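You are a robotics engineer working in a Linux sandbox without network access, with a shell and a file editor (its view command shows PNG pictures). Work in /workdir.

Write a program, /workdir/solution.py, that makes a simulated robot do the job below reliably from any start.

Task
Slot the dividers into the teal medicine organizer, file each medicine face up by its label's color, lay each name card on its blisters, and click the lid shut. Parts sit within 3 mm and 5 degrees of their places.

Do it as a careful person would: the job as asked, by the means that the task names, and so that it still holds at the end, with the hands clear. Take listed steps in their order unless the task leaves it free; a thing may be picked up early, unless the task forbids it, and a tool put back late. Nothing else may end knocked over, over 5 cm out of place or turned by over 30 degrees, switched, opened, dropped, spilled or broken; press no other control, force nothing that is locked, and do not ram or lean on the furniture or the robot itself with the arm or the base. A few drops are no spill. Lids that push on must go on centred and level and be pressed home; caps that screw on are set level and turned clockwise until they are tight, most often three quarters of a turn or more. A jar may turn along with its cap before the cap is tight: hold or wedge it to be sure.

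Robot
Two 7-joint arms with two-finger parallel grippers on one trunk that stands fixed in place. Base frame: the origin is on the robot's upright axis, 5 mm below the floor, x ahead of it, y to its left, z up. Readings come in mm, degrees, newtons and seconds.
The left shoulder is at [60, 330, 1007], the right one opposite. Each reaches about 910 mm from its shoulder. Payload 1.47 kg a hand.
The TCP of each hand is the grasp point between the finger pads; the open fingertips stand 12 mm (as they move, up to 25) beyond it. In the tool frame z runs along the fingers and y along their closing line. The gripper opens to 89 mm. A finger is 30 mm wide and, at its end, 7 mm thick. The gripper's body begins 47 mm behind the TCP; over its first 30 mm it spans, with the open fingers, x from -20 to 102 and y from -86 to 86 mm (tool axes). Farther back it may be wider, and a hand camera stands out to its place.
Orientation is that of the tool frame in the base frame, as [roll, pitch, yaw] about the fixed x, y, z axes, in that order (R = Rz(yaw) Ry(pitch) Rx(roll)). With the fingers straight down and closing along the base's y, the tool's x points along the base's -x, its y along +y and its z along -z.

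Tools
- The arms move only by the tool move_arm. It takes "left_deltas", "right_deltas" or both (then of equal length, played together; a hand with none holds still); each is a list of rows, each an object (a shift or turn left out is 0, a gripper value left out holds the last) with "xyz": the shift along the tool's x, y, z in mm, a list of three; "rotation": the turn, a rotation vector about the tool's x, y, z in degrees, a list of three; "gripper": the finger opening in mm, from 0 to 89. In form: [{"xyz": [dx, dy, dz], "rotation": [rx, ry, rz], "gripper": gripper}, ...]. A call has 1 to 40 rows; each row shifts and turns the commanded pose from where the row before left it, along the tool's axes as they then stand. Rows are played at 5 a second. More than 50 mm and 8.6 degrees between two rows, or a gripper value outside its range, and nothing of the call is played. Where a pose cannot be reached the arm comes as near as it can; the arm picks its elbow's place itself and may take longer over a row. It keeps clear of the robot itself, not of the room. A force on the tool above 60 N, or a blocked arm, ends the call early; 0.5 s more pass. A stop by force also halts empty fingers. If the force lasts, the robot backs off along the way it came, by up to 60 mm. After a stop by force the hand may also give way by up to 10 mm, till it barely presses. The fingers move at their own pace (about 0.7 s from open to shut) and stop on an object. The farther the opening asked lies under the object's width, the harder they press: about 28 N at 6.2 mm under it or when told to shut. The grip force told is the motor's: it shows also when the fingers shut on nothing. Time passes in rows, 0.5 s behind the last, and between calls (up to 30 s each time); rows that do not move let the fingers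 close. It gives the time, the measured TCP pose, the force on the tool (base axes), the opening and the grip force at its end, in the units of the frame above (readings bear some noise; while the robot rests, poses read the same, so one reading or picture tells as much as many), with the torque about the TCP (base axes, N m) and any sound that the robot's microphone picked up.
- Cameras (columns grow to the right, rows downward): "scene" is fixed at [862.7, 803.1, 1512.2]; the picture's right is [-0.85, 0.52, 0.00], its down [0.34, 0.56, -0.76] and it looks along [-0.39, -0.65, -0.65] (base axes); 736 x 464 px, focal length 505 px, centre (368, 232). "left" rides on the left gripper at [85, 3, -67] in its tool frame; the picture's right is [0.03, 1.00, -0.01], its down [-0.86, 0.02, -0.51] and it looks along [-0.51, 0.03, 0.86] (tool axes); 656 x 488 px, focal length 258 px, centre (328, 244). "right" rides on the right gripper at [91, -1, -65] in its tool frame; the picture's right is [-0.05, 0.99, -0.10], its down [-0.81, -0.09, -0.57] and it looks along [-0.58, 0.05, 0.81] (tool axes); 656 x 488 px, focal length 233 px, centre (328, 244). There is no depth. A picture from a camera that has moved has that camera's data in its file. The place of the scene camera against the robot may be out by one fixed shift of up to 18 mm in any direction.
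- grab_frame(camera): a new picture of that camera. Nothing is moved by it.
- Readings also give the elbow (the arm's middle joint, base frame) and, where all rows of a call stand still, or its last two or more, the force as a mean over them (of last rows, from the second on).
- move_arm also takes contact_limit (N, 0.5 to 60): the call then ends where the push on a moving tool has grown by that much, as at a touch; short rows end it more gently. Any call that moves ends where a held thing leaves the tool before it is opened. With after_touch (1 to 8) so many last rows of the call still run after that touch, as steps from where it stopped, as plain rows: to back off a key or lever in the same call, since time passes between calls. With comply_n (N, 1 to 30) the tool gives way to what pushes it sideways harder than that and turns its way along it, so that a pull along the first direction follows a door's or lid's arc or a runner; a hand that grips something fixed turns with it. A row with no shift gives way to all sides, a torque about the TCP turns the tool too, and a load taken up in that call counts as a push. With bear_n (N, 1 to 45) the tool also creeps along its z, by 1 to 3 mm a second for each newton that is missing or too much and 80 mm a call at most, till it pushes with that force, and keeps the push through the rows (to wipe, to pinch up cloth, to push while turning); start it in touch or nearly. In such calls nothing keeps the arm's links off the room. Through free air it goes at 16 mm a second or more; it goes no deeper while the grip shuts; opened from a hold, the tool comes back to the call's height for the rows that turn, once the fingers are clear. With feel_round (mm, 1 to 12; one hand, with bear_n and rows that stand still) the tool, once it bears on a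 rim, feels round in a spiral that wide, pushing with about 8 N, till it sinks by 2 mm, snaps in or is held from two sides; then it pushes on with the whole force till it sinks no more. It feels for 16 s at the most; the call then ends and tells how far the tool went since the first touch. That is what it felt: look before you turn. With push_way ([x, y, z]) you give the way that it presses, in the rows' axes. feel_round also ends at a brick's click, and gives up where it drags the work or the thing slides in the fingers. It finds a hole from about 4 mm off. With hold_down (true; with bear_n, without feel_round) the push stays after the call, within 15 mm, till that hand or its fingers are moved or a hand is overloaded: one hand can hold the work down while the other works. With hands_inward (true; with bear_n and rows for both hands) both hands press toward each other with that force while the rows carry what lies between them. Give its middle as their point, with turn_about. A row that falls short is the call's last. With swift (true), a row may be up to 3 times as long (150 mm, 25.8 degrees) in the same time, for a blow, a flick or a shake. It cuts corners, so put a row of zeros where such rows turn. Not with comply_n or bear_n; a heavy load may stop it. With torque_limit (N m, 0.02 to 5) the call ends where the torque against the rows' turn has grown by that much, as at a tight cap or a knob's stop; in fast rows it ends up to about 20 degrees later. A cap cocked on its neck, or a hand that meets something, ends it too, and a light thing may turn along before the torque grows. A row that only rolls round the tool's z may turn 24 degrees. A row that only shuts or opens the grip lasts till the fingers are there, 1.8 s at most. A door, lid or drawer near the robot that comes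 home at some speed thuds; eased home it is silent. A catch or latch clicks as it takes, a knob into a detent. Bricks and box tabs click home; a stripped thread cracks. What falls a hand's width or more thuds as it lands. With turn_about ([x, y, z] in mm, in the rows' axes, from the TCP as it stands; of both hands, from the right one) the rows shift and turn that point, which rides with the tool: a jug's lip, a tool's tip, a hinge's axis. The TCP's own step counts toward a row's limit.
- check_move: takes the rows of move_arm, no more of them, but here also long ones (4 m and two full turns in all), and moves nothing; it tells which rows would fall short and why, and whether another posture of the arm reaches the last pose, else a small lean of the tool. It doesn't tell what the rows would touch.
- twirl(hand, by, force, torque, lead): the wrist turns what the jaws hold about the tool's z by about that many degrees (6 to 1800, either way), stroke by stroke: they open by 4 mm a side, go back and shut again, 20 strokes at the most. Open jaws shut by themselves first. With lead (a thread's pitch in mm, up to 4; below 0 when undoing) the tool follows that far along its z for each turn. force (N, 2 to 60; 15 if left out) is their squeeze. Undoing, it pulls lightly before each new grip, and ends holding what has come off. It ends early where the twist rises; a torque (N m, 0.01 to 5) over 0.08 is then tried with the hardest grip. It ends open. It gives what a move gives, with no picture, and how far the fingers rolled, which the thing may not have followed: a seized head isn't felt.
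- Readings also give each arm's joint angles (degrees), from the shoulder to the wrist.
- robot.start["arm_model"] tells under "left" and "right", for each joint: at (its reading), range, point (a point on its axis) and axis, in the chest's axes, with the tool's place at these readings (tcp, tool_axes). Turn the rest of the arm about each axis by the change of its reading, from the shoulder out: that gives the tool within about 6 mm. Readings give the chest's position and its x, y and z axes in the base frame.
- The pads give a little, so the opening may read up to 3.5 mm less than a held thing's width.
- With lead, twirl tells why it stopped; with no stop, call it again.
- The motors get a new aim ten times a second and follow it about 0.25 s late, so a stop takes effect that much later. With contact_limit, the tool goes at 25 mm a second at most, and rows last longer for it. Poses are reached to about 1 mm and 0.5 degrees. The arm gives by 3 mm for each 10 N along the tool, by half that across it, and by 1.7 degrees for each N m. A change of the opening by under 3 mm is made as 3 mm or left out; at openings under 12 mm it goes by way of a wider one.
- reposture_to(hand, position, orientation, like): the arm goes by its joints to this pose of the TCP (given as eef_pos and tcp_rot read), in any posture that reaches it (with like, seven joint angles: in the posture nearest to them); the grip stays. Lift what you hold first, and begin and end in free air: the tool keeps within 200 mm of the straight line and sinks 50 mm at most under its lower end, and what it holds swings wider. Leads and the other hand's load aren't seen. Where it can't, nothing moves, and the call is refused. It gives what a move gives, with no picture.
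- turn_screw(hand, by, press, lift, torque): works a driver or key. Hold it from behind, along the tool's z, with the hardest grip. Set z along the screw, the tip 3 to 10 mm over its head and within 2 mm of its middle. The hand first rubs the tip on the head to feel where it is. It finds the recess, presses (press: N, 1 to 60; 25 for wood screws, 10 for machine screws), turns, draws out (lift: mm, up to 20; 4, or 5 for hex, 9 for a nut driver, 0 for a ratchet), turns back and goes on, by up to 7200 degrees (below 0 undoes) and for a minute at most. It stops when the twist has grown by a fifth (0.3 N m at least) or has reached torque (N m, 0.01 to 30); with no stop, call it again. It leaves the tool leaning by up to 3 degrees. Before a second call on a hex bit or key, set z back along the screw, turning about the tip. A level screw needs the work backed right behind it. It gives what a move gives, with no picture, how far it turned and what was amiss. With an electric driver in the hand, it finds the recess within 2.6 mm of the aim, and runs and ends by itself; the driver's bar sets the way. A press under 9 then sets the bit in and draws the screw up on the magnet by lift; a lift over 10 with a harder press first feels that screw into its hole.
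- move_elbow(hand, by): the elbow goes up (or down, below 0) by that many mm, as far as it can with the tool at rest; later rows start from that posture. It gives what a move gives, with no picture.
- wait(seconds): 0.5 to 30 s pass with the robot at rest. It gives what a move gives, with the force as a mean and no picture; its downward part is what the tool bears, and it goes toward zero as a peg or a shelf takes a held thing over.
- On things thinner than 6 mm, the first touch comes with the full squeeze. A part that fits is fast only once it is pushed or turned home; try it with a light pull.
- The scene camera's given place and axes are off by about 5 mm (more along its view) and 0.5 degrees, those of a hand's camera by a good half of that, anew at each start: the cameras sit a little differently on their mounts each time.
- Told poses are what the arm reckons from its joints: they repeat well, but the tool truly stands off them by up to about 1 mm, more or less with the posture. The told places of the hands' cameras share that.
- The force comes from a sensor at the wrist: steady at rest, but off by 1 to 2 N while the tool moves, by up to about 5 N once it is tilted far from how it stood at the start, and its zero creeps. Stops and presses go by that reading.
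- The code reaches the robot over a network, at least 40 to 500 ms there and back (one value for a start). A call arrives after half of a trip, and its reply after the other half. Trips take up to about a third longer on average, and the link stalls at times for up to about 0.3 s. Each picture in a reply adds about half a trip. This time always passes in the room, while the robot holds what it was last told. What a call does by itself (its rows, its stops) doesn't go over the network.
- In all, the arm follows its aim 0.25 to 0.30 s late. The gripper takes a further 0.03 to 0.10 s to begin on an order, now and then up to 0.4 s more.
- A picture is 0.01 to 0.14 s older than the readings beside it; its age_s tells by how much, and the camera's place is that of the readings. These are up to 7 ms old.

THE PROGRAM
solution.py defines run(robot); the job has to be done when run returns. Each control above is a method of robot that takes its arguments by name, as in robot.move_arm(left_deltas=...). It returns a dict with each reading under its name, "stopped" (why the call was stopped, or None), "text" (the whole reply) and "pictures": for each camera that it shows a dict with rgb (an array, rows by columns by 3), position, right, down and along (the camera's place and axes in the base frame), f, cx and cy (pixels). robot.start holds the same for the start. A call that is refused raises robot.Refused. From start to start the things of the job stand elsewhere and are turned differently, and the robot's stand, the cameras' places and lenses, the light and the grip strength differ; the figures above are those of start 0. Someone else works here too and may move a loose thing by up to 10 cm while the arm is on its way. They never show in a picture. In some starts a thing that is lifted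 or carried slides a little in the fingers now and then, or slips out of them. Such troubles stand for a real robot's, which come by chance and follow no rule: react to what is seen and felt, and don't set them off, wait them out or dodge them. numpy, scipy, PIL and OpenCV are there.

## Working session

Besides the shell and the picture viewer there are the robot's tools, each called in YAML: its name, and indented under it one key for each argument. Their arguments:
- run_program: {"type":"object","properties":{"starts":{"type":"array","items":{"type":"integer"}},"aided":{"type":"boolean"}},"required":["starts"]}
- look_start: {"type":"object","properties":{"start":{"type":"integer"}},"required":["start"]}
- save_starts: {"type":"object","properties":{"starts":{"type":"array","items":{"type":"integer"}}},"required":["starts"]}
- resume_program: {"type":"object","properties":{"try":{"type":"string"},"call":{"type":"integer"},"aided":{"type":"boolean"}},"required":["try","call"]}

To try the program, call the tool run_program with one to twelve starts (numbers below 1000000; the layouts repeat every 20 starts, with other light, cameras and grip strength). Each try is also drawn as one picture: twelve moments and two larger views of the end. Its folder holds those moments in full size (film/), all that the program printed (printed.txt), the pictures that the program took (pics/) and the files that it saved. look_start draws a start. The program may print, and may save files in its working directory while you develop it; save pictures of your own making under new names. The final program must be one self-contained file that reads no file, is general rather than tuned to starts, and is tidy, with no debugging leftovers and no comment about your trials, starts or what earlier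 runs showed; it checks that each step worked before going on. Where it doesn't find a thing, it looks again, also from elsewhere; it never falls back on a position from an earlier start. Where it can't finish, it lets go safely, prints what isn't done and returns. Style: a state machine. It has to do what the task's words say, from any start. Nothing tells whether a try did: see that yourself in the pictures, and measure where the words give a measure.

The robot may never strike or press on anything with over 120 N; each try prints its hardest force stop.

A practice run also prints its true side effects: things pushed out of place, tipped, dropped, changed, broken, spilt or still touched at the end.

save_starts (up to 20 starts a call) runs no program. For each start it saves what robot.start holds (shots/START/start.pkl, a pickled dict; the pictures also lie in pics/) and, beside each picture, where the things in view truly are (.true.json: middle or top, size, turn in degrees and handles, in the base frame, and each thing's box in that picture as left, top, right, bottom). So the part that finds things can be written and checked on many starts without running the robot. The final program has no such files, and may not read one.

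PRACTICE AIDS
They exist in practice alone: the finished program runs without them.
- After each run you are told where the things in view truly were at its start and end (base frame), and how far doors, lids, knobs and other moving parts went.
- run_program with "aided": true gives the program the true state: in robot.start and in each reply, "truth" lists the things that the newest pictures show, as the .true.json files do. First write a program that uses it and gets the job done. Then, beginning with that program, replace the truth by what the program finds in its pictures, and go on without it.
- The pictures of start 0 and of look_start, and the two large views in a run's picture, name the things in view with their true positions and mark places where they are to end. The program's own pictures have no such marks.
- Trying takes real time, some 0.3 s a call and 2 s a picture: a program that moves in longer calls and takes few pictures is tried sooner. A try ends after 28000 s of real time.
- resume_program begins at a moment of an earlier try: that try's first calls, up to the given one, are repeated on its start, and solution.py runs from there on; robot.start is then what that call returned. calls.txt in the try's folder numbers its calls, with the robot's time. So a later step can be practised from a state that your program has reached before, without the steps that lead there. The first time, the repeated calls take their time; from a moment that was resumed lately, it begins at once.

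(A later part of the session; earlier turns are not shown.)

```bash
cd /workdir && cat dev/src/d_*.py dev/src/e_*.py
```

```text
# --------------------------------------------------------------------------
# Planning
# --------------------------------------------------------------------------

STANDOFF = 62.0     # how far before a thing or a seat the hand stops to look

# With their costs: squarely like the label, tipped a little away from the lid, or crosswise.
SEATINGS = (0, np.eye(4)), (8, shift(z=1) @ turn("x", 4)), (45, turn("z", 90))


@dataclass
class Grip:
    """How one hand holds a thing."""
    cost: float
    arm: Arm
    hold: np.ndarray    # the tool's pose in the thing's frame
    width: float        # of the thing between the fingers
    opening: float      # of the fingers on their way to it
    flat: bool = False  # by the edges of something that lies flat


@dataclass
class Plan:
    """How a thing gets to its seat: in one hand, or changing hands at a meeting pose."""
    cost: float
    grips: tuple
    seat: np.ndarray
    meeting: np.ndarray = None


def cheapest(options):
    """The cheapest of some grips or plans; None if none is possible."""
    return min((option for option in options if option and option.cost < np.inf),
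               key=lambda option: option.cost, default=None)


def backed_off(tool, distance=STANDOFF):
    return tool @ shift(z=-distance)


def raised(tool, distance=STANDOFF):
    return shift(z=distance) @ tool


def release_opening(width):
    return max(14.0, width + 3.0)


def holds(kind, offsets=(0, -9, 9)):
    """Ways to hold a kind, leaning about the closing line, with their costs; cheapest first."""
    options = []
    for (rank, bite), lean, offset in itertools.product(
            enumerate(kind.bites), range(-40, 41, 5), (0,) if kind.round else offsets):
        pivot = min(bite - 1, 10)
        corner = 0 if bite > 1 else 15 * np.sign(lean)
        hold = (shift(offset, 0, kind.size[2] / 2 - bite + pivot) @ turn("y", lean) @ DOWN
                @ shift(corner, 0, pivot - fingertip(kind.size[1])))
        options.append((5 * rank + abs(lean) / 5 + (lean / 15) ** 2 + (abs(offset) + abs(corner)) / 2,
                        hold))
    return sorted(options, key=lambda option: option[0])


def aspects(thing):
    """The thing as other kinds, in other frames: one for each way to grip it as it lies."""
    for order in itertools.permutations(range(3)):
        frame = np.eye(4)[:, [*order, 3]]
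        upward = (thing.pose @ frame)[2, 2]
        frame[:3, 2] *= np.sign(upward)
        frame[:3, 0] = np.cross(frame[:3, 1], frame[:3, 2])
        length, width, height = np.take(thing.kind.size, order)
        if abs(upward) > 0.35 and width < 75:
            yield replace(thing.kind, size=(length, width, height), round=False,
                          bites=(16, 9) if height > 5 else (1,)), frame


def crowding(gap, ample):
    """The cost of passing something with so small a gap."""
    return np.inf if gap < 0.2 else 30 * max(0, 1 - gap / ample) ** 2


def exposure(arm, tool, scene):
    """The cost of a low camera beyond the work, where things are not measured."""
    camera = moved(inv(scene.box) @ tool, (110, 0, -60))
    beyond = camera[0] - max(HALF_DEPTH, moved(inv(scene.box), tool[:3, 3])[0] + 20)
    return max(0, beyond) / 20 * np.clip((150 - camera[2]) / 60, 0, 2)


def rate_pick(arm, thing, hold, width, scene, obstacles, bound=np.inf):
    """The grip that takes a thing with a hold, unless it costs more than the bound."""
    tool, best = thing.pose @ hold, None
    way = np.array([backed_off(tool, distance) for distance in np.linspace(0, STANDOFF, 4)])
    cost = (max(arm.strain(way[0]), arm.strain(way[-1])) + exposure(arm, tool, scene)
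            + sum(40 for other in scene.shunned if apart(tool, other) < 12 and askew(tool, other) < 18))
    for rank, margin in enumerate((18, 12, 7) if width < 60 else (10, 6)):
        if cost + rank < bound and tilt(tool @ DOWN) < 52:
            gap = clearance(way[:, None] @ gripper_blocks(width + margin), obstacles)
            if cost + rank + crowding(gap, 7) < bound:
                bound = cost + rank + crowding(gap, 7)
                best = Grip(bound, arm, hold, width, width + margin)
    return best


def rate_places(arm, errand, hold, scene, obstacles):
    """The seat turned each way round in which a hold can set the thing down, with the cost."""
    gripper = gripper_blocks(release_opening(errand.kind.size[1]))
    seatings = SEATINGS[:1] if errand.kind is DIVIDER or errand.kind.round else SEATINGS
    for (cost, seating), angle in itertools.product(seatings, errand.kind.spins):
        seat = errand.seat @ seating @ turn("z", angle)
        way = np.array([raised(scene.box @ seat @ hold, d) for d in np.linspace(0, STANDOFF, 4)])
        cost += max(arm.strain(way[0]), arm.strain(way[-1]))
        if cost < np.inf:
            cost += crowding(clearance(way[:, None] @ gripper, obstacles), 5)
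        if cost < np.inf:
            yield cost, seat


def plan_transfer(arms, thing, errand, scene):
    """The best way for one hand to take a thing to its seat, or None."""
    kind, obstacles = thing.kind, scene.obstacles(but=thing)
    best = Plan(np.inf, (), errand.seat)
    for (cost, hold), arm in itertools.product(holds(kind), arms):
        cost += norm(thing.pose[:3, 3] - arm.shoulder) / 100
        places = list(rate_places(arm, errand, hold, scene, obstacles)) if cost < best.cost else []
        bound = max((best.cost - cost - place_cost for place_cost, _ in places), default=0)
        for angle in kind.spins if bound > 0 else ():
            grip = rate_pick(arm, thing, turn("z", angle) @ hold, kind.size[1], scene, obstacles, bound)
            for place_cost, seat in places if grip else ():
                seat = seat @ turn("z", -angle)
                swing = abs(heading(inv(thing.pose) @ scene.box @ seat)) / (15 if kind is CARD else 120)
                best = cheapest([best, Plan(cost + grip.cost + place_cost + swing, (grip,), seat)]) or best
    return cheapest([best])


def find_meeting(giver, taker, scene, obstacles):
    """A pose of the thing in free air at which each hand leans to its own side, or None."""
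    left, right = (-grip.hold[:3, 2] for grip in sorted((giver, taker), key=lambda g: -g.arm.side))
    across = unit(left - right)
    up = unit(left + right + 0.001 * np.cross(across, giver.hold[:3, 0]))
    axes = np.eye(4)
    axes[:3, :3] = np.cross(across, up), across, up
    best = 30, None
    for y, yaw, pitch in itertools.product((-170, 0, 170), (0, -25, 25), (0, -25, 25)):
        pose = level(*moved(scene.box, (-35, y, 150)), yaw) @ turn("y", pitch) @ axes
        cost = (abs(yaw) + abs(pitch)) / 10 + abs(pose[1, 3]) / 40
        for grip, distance in itertools.product((giver, taker), (0, STANDOFF)):
            tool = backed_off(pose @ grip.hold, distance)
            cost += grip.arm.strain(tool)
            if cost < best[0]:
                cost += crowding(clearance(tool @ gripper_blocks(grip.opening), obstacles), 20)
        if cost < best[0]:
            best = cost, pose
    return best[1]


def plan_handover(arms, thing, errand, scene):
    """A way for one hand to take a thing as it lies and pass it to the other, or None."""
    kind, obstacles = thing.kind, scene.obstacles(but=thing)
    givers, takers = [], []
    for arm, (aspect, frame) in itertools.product(arms, aspects(thing)):
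        end = max(aspect.size[0] / 2 - 5, 13)
        for (cost, hold), angle in itertools.product(holds(aspect, (0, -end, end)), (0, 180)):
            grip = rate_pick(arm, thing, frame @ turn("z", angle) @ hold, aspect.size[1], scene, obstacles)
            if grip:
                givers.append(replace(grip, cost=grip.cost + cost, flat=aspect.size[2] < 5))
    for arm, (cost, hold) in itertools.product(arms, holds(kind)):
        places = rate_places(arm, errand, hold, scene, obstacles)
        place_cost, seat = min(places, key=lambda place: place[0], default=(np.inf, None))
        for angle in range(0, 360, 90 if kind.round else 180) if place_cost < np.inf else ():
            grip = Grip(cost + place_cost, arm, turn("z", angle) @ hold, kind.size[1], kind.size[1] + 16)
            takers.append((grip, seat @ turn("z", -angle)))
    plans = [Plan(30 + giver.cost + taker.cost, (giver, taker), seat)
             for giver in givers for taker, seat in takers if giver.arm is not taker.arm]
    for plan in sorted(plans, key=lambda plan: plan.cost)[:6000]:
        given, taken = (np.concatenate([backed_off(grip.hold, distance) @ gripper_blocks(grip.opening)
                                        for distance in (0, 25)]) for grip in plan.grips)
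        if clearance(given, taken, enough=3) > 2:
            plan.meeting = find_meeting(*plan.grips, scene, obstacles)
            if plan.meeting is not None:
                return plan
    return None


def plan_errand(arms, thing, errand, scene):
    plan = plan_transfer(arms, thing, errand, scene)
    if plan and plan.cost < 80:
        return plan
    return cheapest([plan, plan_handover(arms, thing, errand, scene)])


def plan_drag(arms, thing, scene):
    """An arm and two poses for sliding a flat thing with the fingertips to where there is room."""
    (frame, size), obstacles = thing.kind.broadside, scene.obstacles(but=thing)
    x, y, z = thing.pose[:3, 3]
    start, plate = level(x, y, scene.counter + 8, heading(thing.pose @ frame)), np.diag([*size / 2, 1])
    pinches = [turn("z", angle) @ backed_off(DOWN, fingertip(width + 7)) @ gripper_blocks(width + 7)[:8]
               for angle, width in ((90, size[0]), (0, size[1]))]
    ends = []
    for slide in itertools.product(range(-32, 33, 8), range(-32, 33, 8), (0,), (0, -25, 25)):
        way = np.array([start @ level(*np.multiply(slide, part)) for part in (0.5, 1)])
        if way[1, 0, 3] >= min(x, scene.box[0, 3] - 50) and clearance(way @ plate, obstacles) > -1:
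            room = max(clearance(way[1] @ pinch, obstacles, enough=8) for pinch in pinches)
            ends.append((abs(norm(slide) - 15) / 5 - 3 * room, way[1]))
    best = np.inf, None, None
    for (cost, end), arm, yaw in itertools.product(sorted(ends, key=lambda end: end[0])[:12],
                                                   arms, range(0, 360, 30)):
        tools = np.array([level(*pose[:2, 3], max(z, scene.counter + 4) + fingertip(0), heading(pose) + yaw)
                          @ DOWN for pose in (start, end)])
        cost += (max(map(arm.strain, [*tools, raised(tools[0])])) + apart(arm.pose, start) / 200
                 + crowding(clearance(tools[:, None] @ gripper_blocks(0), obstacles), 6))
        if cost < best[0]:
            best = cost, arm, tools
    if best[1] is None:
        raise Setback(f"the fallen {thing.kind.name} cannot be got at")
    return best[1:]


def plan_route(arm, target, movers, scene, obstacles):
    """Poses that take the hand to the target, round the lid and the last joint's dead zone."""
    ends = arm.stance, arm.stance_of(target)
    wanted = min(8, *(clearance(pose @ movers, obstacles) - 1 for pose in (arm.pose, target)))

    def detours(stance):
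        outward = np.sign(moved(inv(scene.box), stance[:3])[1])
        for x, y, z in ((0, 0, 0), (0, 0, 30), (-60, 0, 0), (0, 60, 0), (-70, 60, 30),
                        (-130, 20, 0), (-30, 0, 120), (-200, 40, 20), (-60, 110, 60)):
            yield np.array([*scene.box[:3, :3] @ (x, outward * y, z), 0, 0, 0])

    best = -np.inf, None
    for leave, arrive in sorted(itertools.product(*map(detours, ends)),
                                key=lambda pair: norm(pair[0]) + norm(pair[1])):
        corners = ends[0], ends[0] + leave, ends[1] + arrive, ends[1]
        path = []
        for a, b in zip(corners, corners[1:]):
            yaw = arm.azimuth(b) - arm.azimuth(a) + arm.side * (b[3] - a[3])
            count = int(np.ceil(max(norm(b[:3] - a[:3]) / 44, norm((yaw, *(b - a)[4:])) / 7.2)))
            path += [arm.pose_at(stance) for stance in np.linspace(a, b, count + 1)[1:]]
        path = path or [target]
        if all(160 < arm.posture(pose)[0] < arm.REACH + 2 for pose in path):
            gap = clearance(np.array(path)[:, None] @ movers, obstacles)
            if gap >= wanted:
                return path
            best = max(best, (gap, path), key=lambda option: option[0])
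    if best[0] < 1:
        raise Setback(f"the {arm.name} hand finds no clear way")
    return best[1]


def plan_swing(arms, scene):
    """An arm and its poses for taking the lid's edge between the fingers and leading it down.

    The poses are: over the edge, astride it, with the lid nearly upright, the same with
    the fingers narrowed to a loose cage, and from there along the lid's arc.
    """
    def pose(angle, opening, across, side, lean, slack=3.0):
        edge = moved(lid_frame(angle), (LID_LENGTH, across, 0))
        return (scene.box @ shift(*edge) @ turn("y", -lean) @ turn("z", -90 * side) @ DOWN
                @ shift(0, side * (slack - opening / 2), 17 - fingertip(opening)))

    best = np.inf, None, None
    upright = min(scene.lid, 104)
    for arm, across, side, lean in itertools.product(arms, (-85, -45, 45, 85), (-1, 1), range(0, 30, 5)):
        astride = pose(scene.lid, 80, across, side, lean, slack=13)
        poses = [backed_off(astride, 36), astride, pose(upright, 80, across, side, lean),
                 pose(upright, 24, across, side, lean)]
        poses += [pose(angle, 24, across, side, np.interp(angle, (15, 85), (35, lean)),
                       np.interp(angle, (60, 100), (18, 3)))
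                  for angle in np.linspace(upright, 14, 16)[1:]]
        cost = max(map(arm.strain, poses)) + lean + abs(across) / 40 \
            + abs(arm.posture(astride)[1] - arm.stance[3]) / 90 + apart(arm.pose, astride) / 200
        if cost < best[0]:
            best = cost, arm, poses
    if best[1] is None:
        raise Setback("the lid's edge is out of reach")
    return best[1:]


# --------------------------------------------------------------------------
# Pictures
# --------------------------------------------------------------------------

# The middle and half width of each colour's hue, and the saturations over which it sets in.
HUES = {"red": (-1, 16, 0.2, 0.55), "yellow": (50, 12, 0.3, 0.7), "green": (143, 27, 0.1, 0.3),
        "teal": (178, 30, 0.08, 0.25), "blue": (222, 20, 0.14, 0.36),
        "purple": (266, 28, 0.1, 0.35), "pink": (331, 22, 0.1, 0.32), "wood": (28, 14, 0.25, 0.5)}
ANY = "any"         # stands for a face that is just brighter or darker than what is round it
FAINT = "faint"     # the same for a white face, where a slight difference has to do


def ramp(values, zero, one):
    return np.clip((values - zero) / (one - zero), 0, 1)


def neutralizing(colours):
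    """The gains that make some colours gray on the whole, the dark and the glaring left out."""
    total = colours[np.abs(colours.max(axis=1) - 165.0) < 75].sum(axis=0) + 1000.0
    return total.mean() / total


def disc(width):
    return cv2.getStructuringElement(cv2.MORPH_ELLIPSE, (width, width))


def sample(image, pixels):
    """An image's values between its pixels."""
    rows = pixels.reshape(-1, pixels.shape[-2], 2).astype(np.float32)
    values = cv2.remap(image, rows, None, cv2.INTER_LINEAR, borderMode=cv2.BORDER_REPLICATE)
    return values.reshape(pixels.shape[:-1] + image.shape[2:])


def likeness(rgb, colour):
    """How much each pixel is of a colour, from 0 to 1; for ANY, how bright it is."""
    hue, saturation, value = cv2.split(cv2.cvtColor(rgb, cv2.COLOR_RGB2HSV))
    if colour == ANY:
        return ramp(value, 40, 240)
    if colour == FAINT:
        return rgb.min(axis=2) / 50
    if colour == "blank":
        smooth = np.log(cv2.GaussianBlur(rgb.min(axis=2), (0, 0), 0.8) + 40)
        relief = cv2.morphologyEx(smooth, cv2.MORPH_GRADIENT, disc(5))
        return ramp(saturation, 0.4, 0.05) * ramp(value, 40, 100) * ramp(relief, 0.08, 0.025)
    if colour == "black":
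        return ramp(value, 115, 35)
    if colour == "white":
        return ramp(saturation, 0.36, 0.1) * ramp(value, 40, 140)
    if colour == "white line":
        whiteness = rgb.min(axis=2)
        ridge = cv2.morphologyEx(whiteness, cv2.MORPH_TOPHAT, disc(9))
        return ramp(ridge / (whiteness + 30), 0.02, 0.25) ** 0.7 * likeness(rgb, "white")
    if colour == "teal line":
        coolness = np.log((rgb[..., 1] + rgb[..., 2] + 40) / (2 * rgb[..., 0] + 40))
        return ramp(cv2.morphologyEx(coolness, cv2.MORPH_TOPHAT, disc(15)), 0.03, 0.2)
    middle, half_width, pale, full = HUES[colour]
    return (ramp(np.abs(wrap(hue - middle)), half_width + 5, half_width - 5)
            * ramp(saturation, pale, full) * ramp(saturation * value, 8, 20))


class View:
    """A hand camera's picture, with the hand as it stood."""

    def __init__(self, eye, picture):
        self.eye, self.rgb = eye, picture["rgb"].astype(np.float32)
        self.focal, self.centre = picture["f"], np.array([picture["cx"], picture["cy"]]) - 0.5
        self.tool, self.opening = camera_pose(picture) @ inv(eye.told_mount), eye.arm.opening
        self.screens = [*self.tool @ swollen(gripper_blocks(self.opening)[:10], 2)]
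        self.tints = {}

    @property
    def camera(self):
        return self.tool @ self.eye.mount

    def project(self, points):
        seen = moved(inv(self.camera), points)
        return seen[..., :2] / np.maximum(seen[..., 2:], 1) * self.focal + self.centre

    def lift(self, pixels, height):
        """Where the rays through pixels meet a level plane."""
        camera, slopes = self.camera, (np.asarray(pixels) - self.centre) / self.focal
        rays = slopes @ camera[:3, :2].T + camera[:3, 2]
        return camera[:3, 3] + rays * (height - camera[2, 3]) / np.minimum(rays[..., 2:], -0.05)

    def behind(self, screens):
        """The same view, with more blocks that hide things."""
        view = copy.copy(self)
        view.screens = [*self.screens, *screens]
        return view

    def shows(self, points):
        """Which points are in the picture, and behind neither the gripper nor a screen."""
        framed = (np.abs(self.project(points) - self.centre) < self.centre - 4).all(axis=-1)
        inverse = inv(np.reshape(self.screens, (-1, 4, 4)))
        start = (inverse @ self.camera[:, 3])[:, :3, None]
        way = inverse[:, :3, :3] @ (points - self.camera[:3, 3]).T + 1e-9
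        crossings = (-1 - start) / way, (1 - start) / way
        enter, leave = np.minimum(*crossings).max(axis=1), np.maximum(*crossings).min(axis=1)
        return framed & ~((0 < enter) & (enter < np.minimum(leave, 0.98))).any(axis=0)

    def tint(self, colour):
        if colour not in self.tints:
            rgb = cv2.GaussianBlur(self.rgb, (0, 0), 0.7) * np.float32(self.eye.gains)
            self.tints[colour] = np.float32(likeness(rgb, colour))
        return self.tints[colour]


def camera_pose(picture):
    pose = shift(*picture["position"])
    axes = np.transpose([picture["right"], picture["down"], picture["along"]])
    pose[:3, :3] = Rotation.from_matrix(axes).as_matrix()
    return pose


class Patch:
    """A prism of one colour, hanging from the middle of its top face; flat if it has no depth."""

    def __init__(self, colour, frame, size, round=False, spacing=2.5, sides=range(4)):
        self.colour, self.frame, self.size = colour, frame, (*size, 0)[:3]
        if round:
            angles = np.linspace(0, 2 * np.pi, int(np.pi * size[0] / spacing), endpoint=False)
            self.normals = np.stack([np.cos(angles), np.sin(angles), 0 * angles], axis=1)
            self.points = self.normals * size[0] / 2
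        else:
            rim = [(turn("z", 90 * side)[:3, :3], size[side % 2] / 2, along)
                   for side in sides for along in spread(size[1 - side % 2], spacing)]
            self.normals = np.array([axes[:, 0] for axes, _, _ in rim])
            self.points = np.array([axes @ (out, along, 0) for axes, out, along in rim])

    def excess(self, inside, outside):
        return np.abs(inside - outside) if self.colour in (ANY, FAINT) else inside - outside

    def outline(self, eye):
        """Points of its silhouette as seen from eye, with the ways out of it and along it."""
        eye = moved(inv(self.frame), eye)
        facing = ((eye - self.points) * self.normals).sum(axis=1) > 0
        points = self.points - np.outer(facing, (0, 0, self.size[2]))
        axes, count = self.frame[:3, :3].T, len(points) * (eye[2] > 0.2 * norm(eye))
        return np.array([moved(self.frame, points), self.normals @ axes,
                         np.cross((0, 0, 1), self.normals) @ axes])[:, :count]


def spread(length, spacing):
    """Places at about that spacing along a stretch that lies evenly about zero."""
    count = max(1, round(length / spacing))
    return ((np.arange(count) + 0.5) / count - 0.5) * length


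@dataclass
class Model:
    """What a thing looks like: its patches, and the blocks of its own that may hide them."""
    patches: list
    blocks: tuple = ()

    def outlines(self, view, pose):
        """Each patch, with as much of its outline as the view shows."""
        eye = moved(inv(pose), view.camera[:3, 3])
        view = view.behind([pose @ part for part in self.blocks])
        for patch in self.patches:
            outline = patch.outline(eye)
            outline = outline[:, view.shows(moved(pose, outline[0]))]
            if outline.size:
                yield patch, outline


@dataclass
class Edges:
    """Points of a model, and the edges that were found for them in a view."""
    view: View
    points: np.ndarray
    pixels: np.ndarray
    normals: np.ndarray
    weights: np.ndarray

    def misses(self, pose):
        return ((self.view.project(moved(pose, self.points)) - self.pixels) * self.normals).sum(1)


def find_edges(view, model, pose, reach):
    """Looks across a model's outline, reach pixels each way, for where its colour ends."""
    found = [(np.zeros((0, 3)), np.zeros((0, 2)), np.zeros((0, 2)), np.zeros(0))]
    steps = np.arange(-reach - 2, reach + 2.1, 0.5)
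    for patch, (points, outward, along) in model.outlines(view, pose):
        pixels, beyond, ahead = view.project(moved(pose, [points, points + outward, points + along]))
        normals = unit(ahead - pixels) @ ((0, 1), (-1, 0))
        normals *= np.sign(((beyond - pixels) * normals).sum(axis=1, keepdims=True))
        lines = pixels[:, None] + steps[:, None] * normals[:, None]
        tint, rgb = sample(view.tint(patch.colour), lines), sample(view.rgb, lines)
        drop = np.clip(2 * patch.excess(tint[:, :-8], tint[:, 8:]), 0, 1)
        slope = norm(rgb[:, 3:-5] - rgb[:, 5:-3], axis=-1)
        rating = drop * np.sqrt(slope) * (1 - 0.6 * np.abs(steps[4:-4]) / reach)
        peaks = slope[:, 1:-1] >= np.maximum(slope[:, :-2], slope[:, 2:])
        rows, best = np.arange(len(points)), (rating[:, 1:-1] * peaks).argmax(axis=1)
        before, peak, after = (slope[rows, best + i] for i in range(3))
        offsets = steps[best + 5] + 0.25 * np.clip(
            (after - before) / (2 * peak - before - after + 1e-6), -1, 1)
        found.append((points, pixels + offsets[:, None] * normals, normals,
                      drop[rows, best + 1] * peaks[rows, best]))
    return Edges(view, *map(np.concatenate, zip(*found)))


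def contrast(views, model, pose, margin, offsets=((0, 0, 0),)):
    """For offsets from a pose: how much more colour lies inside the outline than outside."""
    total, count = np.zeros(len(offsets)), 10
    for view in views:
        for patch, (points, outward, _) in model.outlines(view, pose):
            inside, outside = (
                sample(view.tint(patch.colour),
                       view.project(moved(pose, points + way * outward) + np.array(offsets)[:, None]))
                for way in (-min(margin, min(patch.size[:2]) / 2), margin))
            total += patch.excess(inside, outside).sum(axis=1)
            count += len(points)
    return total / count


def search(views, model, guesses, span, step):
    """The pose with the best contrast on a grid about any of the guesses."""
    grid = np.arange(-span, span + 0.1, step)
    offsets = np.array([(x, y, 0) for x in grid for y in grid])
    ratings = np.array([contrast(views, model, guess, max(step, 2.5), offsets)
                        for guess in guesses])
    guess, offset = np.unravel_index(ratings.argmax(), ratings.shape)
    return shift(*offsets[offset]) @ guesses[guess]


def softened(misses, reach):
    """Misses in pixels, such that their squares grow ever more slowly beyond a part of reach."""
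    return np.sign(misses) * np.sqrt(np.log1p((4 * misses / reach) ** 2))


@dataclass
class Fit:
    pose: np.ndarray
    share: float    # of the visible outline that lies on edges
    count: int      # of such outline points
    rating: float = 0.0


def refine(views, model, pose, rise=0.0, lean=0.0, reaches=(8, 4, 2.5)):
    """Fits a model to the views' edges, its height free by about rise and its tilt by lean."""
    def posed(change):
        turned = spin(change[3:] * (lean, lean, 1))
        turned[:3, 3] = pose[:3, 3] + change[:3] * (1, 1, rise)
        return turned @ shift(*-pose[:3, 3]) @ pose

    change = np.zeros(6)
    for reach in reaches:
        edges = [find_edges(view, model, posed(change), reach) for view in views]
        change = least_squares(
            lambda change: np.concatenate(
                [change * (0.05, 0.05, 3, 3, 3, 0.05)]
                + [e.weights * softened(e.misses(posed(change)), reach) for e in edges]),
            change, max_nfev=12).x
    hits = np.concatenate([(e.weights > 0.3) & (np.abs(e.misses(posed(change))) < 1.5) for e in edges])
    return Fit(posed(change), hits.sum() / max(len(hits), 1), hits.sum())


def vetted(views, model, pose):
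    """A pose as the two views bear it out that do so best, each with a small error of its own."""
    fits = [refine([view], model, pose, reaches=(4, 2.5)) for view in views]
    for view, fit in zip(views, fits):
        fit.rating = fit.share * contrast([view], model, fit.pose, 2.5)[0]
    first, second = sorted(fits + [Fit(pose, 0, 0)] * 2, key=lambda fit: -fit.rating)[:2]
    return Fit(pose, (first.share + second.share) / 2, first.count + second.count,
               (first.rating + second.rating) / 2)


class Eye:
    """A hand's camera, with its place on the hand and its white balance."""

    def __init__(self, robot, arm):
        self.robot, self.arm = robot, arm
        picture = robot.start["pictures"][arm.name]
        self.mount = self.told_mount = inv(arm.pose) @ camera_pose(picture)
        self.gains = neutralizing(picture["rgb"].reshape(-1, 3)) ** 0.65
        self.first = View(self, picture)

    def look(self):
        return View(self, self.robot.grab_frame(camera=self.arm.name)["pictures"][self.arm.name])

    def find_mount(self, views):
        """Corrects the camera's place by where the views show the wide open fingers."""
        view = copy.copy(views[0])
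        view.rgb, view.screens, view.tints = np.max([v.rgb for v in views], axis=0), [], {}
        fit = refine([view], finger_model(view.opening), view.tool, rise=30, reaches=(16, 10, 5, 2.5))
        if fit.share > 0.8:
            self.mount = inv(fit.pose) @ view.camera
        return fit.share > 0.8

    def balance(self, view, box):
        """Takes the black and white parts of the floor labels for neutral."""
        points = moved(box, [(x + 13.5 + a, y + b, FLOOR) for x in ROWS for y in COLUMNS
                             for a in spread(27, 1.5) for b in spread(54, 1.5)])
        points = points[view.behind(box @ swollen(ORGANIZER, 3)).shows(points)]
        self.gains, view.tints = neutralizing(sample(view.rgb, view.project(points))), {}
```

```bash
cd /workdir && cat dev/src/f_*.py dev/src/g_*.py
```

```text
# --------------------------------------------------------------------------
# What things look like, and finding them
# --------------------------------------------------------------------------

SIGHT = 450.0       # beyond this from the camera the small things are too small to tell


def finger_model(opening):
    """The edges of the open fingers that the hand's own camera sees against the room."""
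    model = []
    for side in (-1, 1):
        front = shift(15, side * (opening / 2 + 5), 3.5) @ turn("y", 90)
        pad = shift(-1.2, side * opening / 2, -2) @ turn("z", -90 * side) @ turn("y", 90)
        model += [Patch("black", front, (15, 5), spacing=0.8, sides=(2, 2 - side)),
                  Patch("black", pad, (26, 26), spacing=2, sides=(2, 2 + side))]
    return Model(model)


def organizer_model(scene):
    """The outline but for the hinge's side, and the labels; with the lid down, the outline."""
    if scene.lid < 60:
        return Model([Patch("teal", shift(z=RIM + 3), (154, 234, RIM + 1))])
    model = [Patch("teal", shift(z=RIM), (2 * HALF_DEPTH, 2 * HALF_WIDTH, RIM),
                   spacing=5, sides=(1, 2, 3))]
    model += [Patch("white", shift(x + 13.5, y, FLOOR), (33, 60), spacing=5)
              for x in ROWS for y in COLUMNS]
    for colour, (x, y) in scene.labels.items():
        model += [Patch(colour, shift(x - 11.5, y, FLOOR), (17, 60), spacing=5),
                  Patch(colour, shift(x + 35, y, 29.8) @ turn("y", -90), (16, 60), spacing=5)]
    return Model(model, scene.contents())


def lid_model():
    rims = (80, -116.5, (140, 2)), (80, 116.5, (140, 2)), (154, 0, (2, 220))
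    return Model([Patch("teal line", shift(x, y, -2) @ turn("x", face), size, spacing=6)
                  for x, y, size in rims for face in (0, 180)])


def thing_model(kind, colour):
    top = shift(z=kind.size[2] / 2)
    if kind is BUNDLE:
        return Model([Patch(colour, turn("z", 1.5) @ shift(x, y, 7.7), (9, 9), round=True)
                      for x in (-16, 0, 16) for y in (-8, 8)])
    if kind is DIVIDER:
        faces = [(top, 69, (0, 2))] + [
            (turn("z", side) @ shift(34.5, 0, 2.5) @ turn("y", 90), 31, (0,)) for side in (0, 180)]
        return Model([Patch("white line", frame, (length, 2), spacing=spacing, sides=sides)
                      for frame, length, ends in faces
                      for spacing, sides in ((2.5, (1, 3)), (0.5, ends))])
    if kind is CARD:
        return Model([Patch(colour, top, kind.size[:2])])
    size = np.subtract(kind.size, 1.8 * kind.round)
    return Model([Patch(colour, top, size, kind.round), Patch(ANY, top, size[:2], kind.round)])


def blobs(mask, gap):
    """The pixels of a mask's areas, largest first; gaps of some pixels don't part them."""
    groups = cv2.connectedComponents(cv2.dilate(np.uint8(mask), disc(gap)))[1] * mask
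    sizes = np.bincount(groups.ravel())[1:]
    return [np.argwhere(groups == i + 1)[:, ::-1] for i in np.argsort(-sizes)[:12] if sizes[i] > 60]


def strokes(view):
    """The ends of the thin white lines in a picture."""
    mask = np.uint8(view.tint("white line") > 0.4)
    lines = cv2.HoughLinesP(mask, 1, np.pi / 180, 25, minLineLength=25, maxLineGap=2)
    return [] if lines is None else list(lines.reshape(-1, 2, 2))


def footprint(view, pixels, height):
    """The level pose, length and width of the rectangle round pixels that lie at a height."""
    (x, y), (a, b), angle = cv2.minAreaRect(np.float32(view.lift(pixels, height)[:, :2]))
    return level(x, y, height, angle + 90 * (a < b)), max(a, b), min(a, b)


def find_organizer(view):
    """The organizer's pose from one picture; its size there tells how far below it stands."""
    model, best = organizer_model(Scene()), Fit(None, 0, 0)
    teal = binary_fill_holes(binary_closing(view.tint("teal") > 0.5, disc(5)))
    for pixels in blobs(binary_opening(teal, disc(11)), 1)[:2]:
        drop = 100 * 245 / footprint(view, pixels, view.camera[2, 3] - 100)[1]
        for side in (-90, 90):
            guesses = [footprint(view, pixels, view.camera[2, 3] - drop * scale)[0]
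                       @ level(0, 0, -RIM / 2, side + angle)
                       for scale in (0.84, 0.92, 1, 1.08) for angle in (-7, 0, 7)]
            pose = search([view], model, guesses, 30, 6)
            fit = refine([view], model, pose, rise=60, reaches=(10, 7, 4, 2.5))
            if fit.share > 0.6 and fit.count > max(best.count, 120):
                best = fit
    return best


def fit_organizer(views, scene, rise=2.0):
    """The organizer's pose, looked for ever farther from where it was."""
    model = organizer_model(scene)
    fits = []
    for span, step, angles in ((9, 3, (0,)), (30, 5, (-6, 0, 6)), (120, 6, range(-30, 31, 6))):
        pose = search(views, model, [scene.box @ turn("z", a) for a in angles], span, step)
        fits.append(refine(views, model, pose, rise))
        if fits[-1].share > 0.75 and fits[-1].count > 100:
            break
    return max(fits, key=lambda fit: fit.share * fit.count)


def lid_angle(views, box):
    angles, model = np.arange(80, 150, 1.0), lid_model()
    ratings = [contrast(views, model, box @ lid_frame(angle), 4)[0] for angle in angles]
    return angles[np.convolve(ratings, (1, 2, 1), "same").argmax()]


def read_labels(view, box):
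    """Each colour's compartment, by the floor labels; None if one of them is not plain."""
    cells = list(itertools.product(ROWS, COLUMNS))
    bands = moved(box, [[(x - 7 + a, y + b, FLOOR) for a in spread(5, 1) for b in spread(40, 2)]
                        for x, y in cells])
    match = np.array([sample(view.tint(colour), view.project(bands)).mean(axis=1)
                      for colour in MEDICINES])
    colours, places = linear_sum_assignment(-match)
    if match[colours, places].min() > 0.4:
        return {colour: cells[place] for colour, place in zip(MEDICINES, places)}
    return None


def fit_thing(views, kind, colour, guesses, span=8, sweep=12):
    """The best fit for a thing within span mm and sweep degrees of any of the guesses."""
    model = thing_model(kind, colour)
    step, angle = (1.5, 2.5) if kind is DIVIDER else (2.5, 7.5)
    angles = [0] if kind.round else spread(2 * sweep + angle, angle)
    guesses = [guess @ turn("z", angle) for guess in guesses for angle in angles]
    return refine(views, model, search(views, model, guesses, span, step), reaches=(6, 4, 2.5))


def sightings(view, kind, colour, height):
    """Poses at which one picture seems to show a thing whose middle is at a height."""
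    guesses = []
    for pixels in strokes(view) if kind is DIVIDER else blobs(view.tint(colour) > 0.5, 11):
        pose, length, width = footprint(view, pixels, height + kind.size[2] / 2 * (kind is DIVIDER))
        pose[2, 3] = height
        if (0.55 < length / kind.size[0] < 3 and width > 0.4 * kind.size[1] - 1
                and apart(pose, view.camera) < SIGHT
                and not any(apart(pose, other) < 6 for other in guesses)):
            guesses.append(pose)
            span = max(10, abs(length - kind.size[0]) / 2)
            fit = fit_thing([view], kind, colour, [pose], span, 3 if kind is DIVIDER else 90)
            if fit.share > 0.4:
                yield fit.pose


def settle(views, kind, colour, pose, scene):
    """Fits a thing with its height free, and sets it on the rest that this height tells."""
    model = thing_model(kind, colour)
    fit = refine(views, model, pose, rise=15, reaches=(6, 4, 2.5))
    rests = (FLOOR,) if scene.contains(fit.pose) else kind.rests
    gap = min((scene.counter + rest + kind.size[2] / 2 - fit.pose[2, 3] for rest in rests), key=abs)
    ray = fit.pose[:3, 3] - views[0].camera[:3, 3]
    resting = refine(views, model, shift(*ray * gap / ray[2]) @ fit.pose, reaches=(4, 2.5))
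    fit = vetted(views, model, (resting if abs(gap) < 3.5 or resting.share > fit.share - 0.1 else fit).pose)
    plain = fit.share > (0.62 if kind is DIVIDER else 0.42) and fit.count > 50
    walls = scene.box @ np.array([*ORGANIZER, HINGE @ block((-4, 6), (-115, 115), (-43, 0))])
    return fit if plain and clearance(fit.pose, walls) > 3 else None


def nearest(views, pose, count):
    """The views that show a place from nearest by."""
    showing = [view for view in views if view.shows(pose[None, :3, 3])[0]]
    return sorted(showing, key=lambda view: apart(pose, view.camera))[:count]


def find_things(views, kind, colour, scene):
    """Where the views agree on things of that kind and colour, the plainest first."""
    found = []
    for view in views:
        for pose in sightings(view, kind, colour, scene.counter + kind.rests[0] + kind.size[2] / 2):
            near = nearest(views, pose @ shift(z=kind.size[2] / 2), 3)
            fit = len(near) > 1 and settle(near, kind, colour, pose, scene)
            if fit:
                found.append((fit.rating, fit.pose))
    things = []
    for rating, pose in sorted(found, key=lambda option: -option[0]):
        if rating > 0.14 and all(apart(pose, thing.pose) > 18 for thing in things):
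            yaw = heading(inv(scene.box) @ pose) + 90
            things.append(Thing(kind, colour, pose @ turn("z", wrap(yaw, 180) - yaw)))
            things[-1].rating = rating
    return things


def find_holder(views, scene):
    """The dividers' holder, under those that stand in it or where it was; None if not seen."""
    dividers = [t.pose for t in scene.things if t.kind is DIVIDER]
    guesses = [t.pose for t in scene.things if t.kind is HOLDER] + [
        level(*pose[:2, 3], scene.counter + HOLDER.size[2] / 2, heading(pose) + 90) @ shift(slot)
        for pose in dividers if tilt(pose) < 5 for slot in (-48, -16, 16, 48)]
    views = [view.behind([pose @ swollen(DIVIDER.block, 1) for pose in dividers]) for view in views]
    fits = [fit_thing(near, HOLDER, "wood", [guess], sweep=0)
            for guess in guesses if (near := nearest(views, guess, 3))]
    fit = max((fit for fit in fits if fit.share > 0.45), key=lambda fit: fit.share, default=None)
    return fit and Thing(HOLDER, "wood", fit.pose)


# --------------------------------------------------------------------------
# Things that have fallen and lie any way up
# --------------------------------------------------------------------------

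VOXEL = 3.0


def body_model(kind, colour):
    """A thing's silhouette as a block, from whichever side."""
    patches = []
    for frame in [turn("x", a) for a in (0, 90, 180, 270)] + [turn("y", a) for a in (90, 270)]:
        size = np.abs(kind.size @ frame[:3, :3])
        if min(size[:2]) > 5:
            patches.append(Patch(FAINT if kind is DIVIDER else colour,
                                 frame @ shift(z=size[2] / 2), size))
    return Model(patches)


def section(size, margin):
    """Points all over the level section of a block, short of its sides by a margin."""
    return np.array([(x, y, 0) for x in spread(size[0] - 2 * margin, 1.5)
                     for y in spread(size[1] - 2 * margin, 1.5)])


def coloured(views, colour, points):
    """How much each point seems to have a colour, in the views that show it."""
    total, weights = 0.3, 1.0
    for view in views:
        weight = view.shows(points) * (1000 / norm(points - view.camera[:3, 3], axis=1)) ** 2
        total = total + weight * sample(view.tint(colour), view.project(points))
        weights = weights + weight
    return total / weights


def fallen_guesses(views, kind, colour, scene):
    """Poses at which a thing's section fills space that has its colour in all views."""
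    frame, size = kind.broadside
    grid = moved(scene.box, np.mgrid[-170:200:VOXEL, -450:480:VOXEL, 2:50:VOXEL].transpose(1, 2, 3, 0))
    cloud = np.float32([coloured(views, colour, slab.reshape(-1, 3)) for slab in grid])
    cloud = cloud.reshape(grid.shape[:3])
    samples = section(size, 3), Patch(colour, frame, size + 3, spacing=1).points
    bins, options = [spread(29 * VOXEL, VOXEL)[1:] - VOXEL / 2] * 3, []
    tips = [turn("x", a) for a in range(-75, 91, 15)] + [turn("y", a) for a in range(-75, 91, 15) if a]
    for yaw, tip in itertools.product(range(0, 180, 12), tips):
        axes = turn("z", yaw) @ tip
        inside, outside = (np.histogramdd(moved(axes, s), bins)[0] / len(s) for s in samples)
        ratings = fftconvolve(cloud, np.float32(inside - 0.8 * outside), "same")
        lowest = np.abs(axes[2, :3]) @ size / 2 - 4
        ratings[grid[..., 2] < scene.counter + lowest] = 0
        middle = grid.reshape(-1, 3)[ratings.argmax()]
        options.append((ratings.max(), level(*middle, heading(scene.box)) @ axes @ inv(frame)))
    guesses = []
    for _, pose in sorted(options, key=lambda option: -option[0]):
        if sum(apart(pose, other) < 20 for other in guesses) < 4:
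            guesses.append(pose)
    return guesses[:32]


def squareness(views, pose):
    """How much squarer a divider's corners are at its top than at its bottom, where they are cut."""
    sums = np.full((2, 2), 50.0)
    for view in views:
        own = refine([view], body_model(DIVIDER, "white"), pose, rise=6, lean=6, reaches=(3, 2)).pose
        for end, (row, edge) in itertools.product((-1, 1), enumerate((-1, 1))):
            points = moved(own, [(end * (34.5 - inset), 0, edge * (18 - inset)) for inset in (4, 0.7, -1.5)])
            if view.shows(points).all():
                inside, corner, outside = sample(view.rgb, view.project(points))
                step = outside - inside
                sums[row] += np.array([(corner - inside) @ step, step @ step]) / (1 + step @ step / 1600)
    bottom, top = sums[:, 0] / sums[:, 1]
    return bottom - top


def settle_fallen(views, kind, colour, pose, scene):
    """Fits a fallen thing freely, lays it level if it nearly is, and tells its top from its bottom."""
    model, (frame, size) = body_model(kind, colour), kind.broadside
    pose = refine(views, model, pose, rise=30, lean=30, reaches=(8, 6, 4, 2.5)).pose
    axis = np.abs(pose[2, :3]).argmax()
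    if abs(pose[2, axis]) > np.cos(np.radians(6)):
        levelling = spin(np.degrees(np.cross(pose[:3, axis], (0, 0, np.sign(pose[2, axis])))))
        pose[:3, :3] = levelling[:3, :3] @ pose[:3, :3]
        pose = refine(views, model, pose, rise=30, reaches=(4, 2.5)).pose
        rests = (FLOOR, RIM) if scene.contains(pose) else (0, HOLDER.size[2])
        gap = min((scene.counter + rest + kind.size[axis] / 2 - pose[2, 3] for rest in rests), key=abs)
        pose = refine(views, model, shift(z=gap * (abs(gap) < 4)) @ pose, reaches=(4, 2.5)).pose
    fit = vetted(views, model, pose)
    fill = coloured(views, "blank", moved(pose @ frame, section(size, 3))).mean()
    if fit.share < 0.68 or fit.count < 60 or fill < 0.5:
        return None
    return replace(fit, pose=pose @ turn("x", 180 * (squareness(views, pose) < 0)),
                   rating=refine(views, model, pose, reaches=(2.5,)).share * fill ** 2)


def find_fallen(views, kind, colour, scene):
    """Where things of that kind and colour lie other than upright, the plainest first."""
    fits = [settle_fallen(near, kind, colour, guess, scene)
            for guess in fallen_guesses(views, kind, "blank", scene) if (near := nearest(views, guess, 5))]
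    things = []
    for fit in sorted(filter(None, fits), key=lambda fit: -fit.rating):
        if fit.rating > 0.28 and all(apart(fit.pose, thing.pose) > 45 for thing in things):
            things.append(Thing(kind, colour, fit.pose))
            things[-1].rating = fit.rating
    return [thing for thing in things if tilt(thing.pose) > 15]
```

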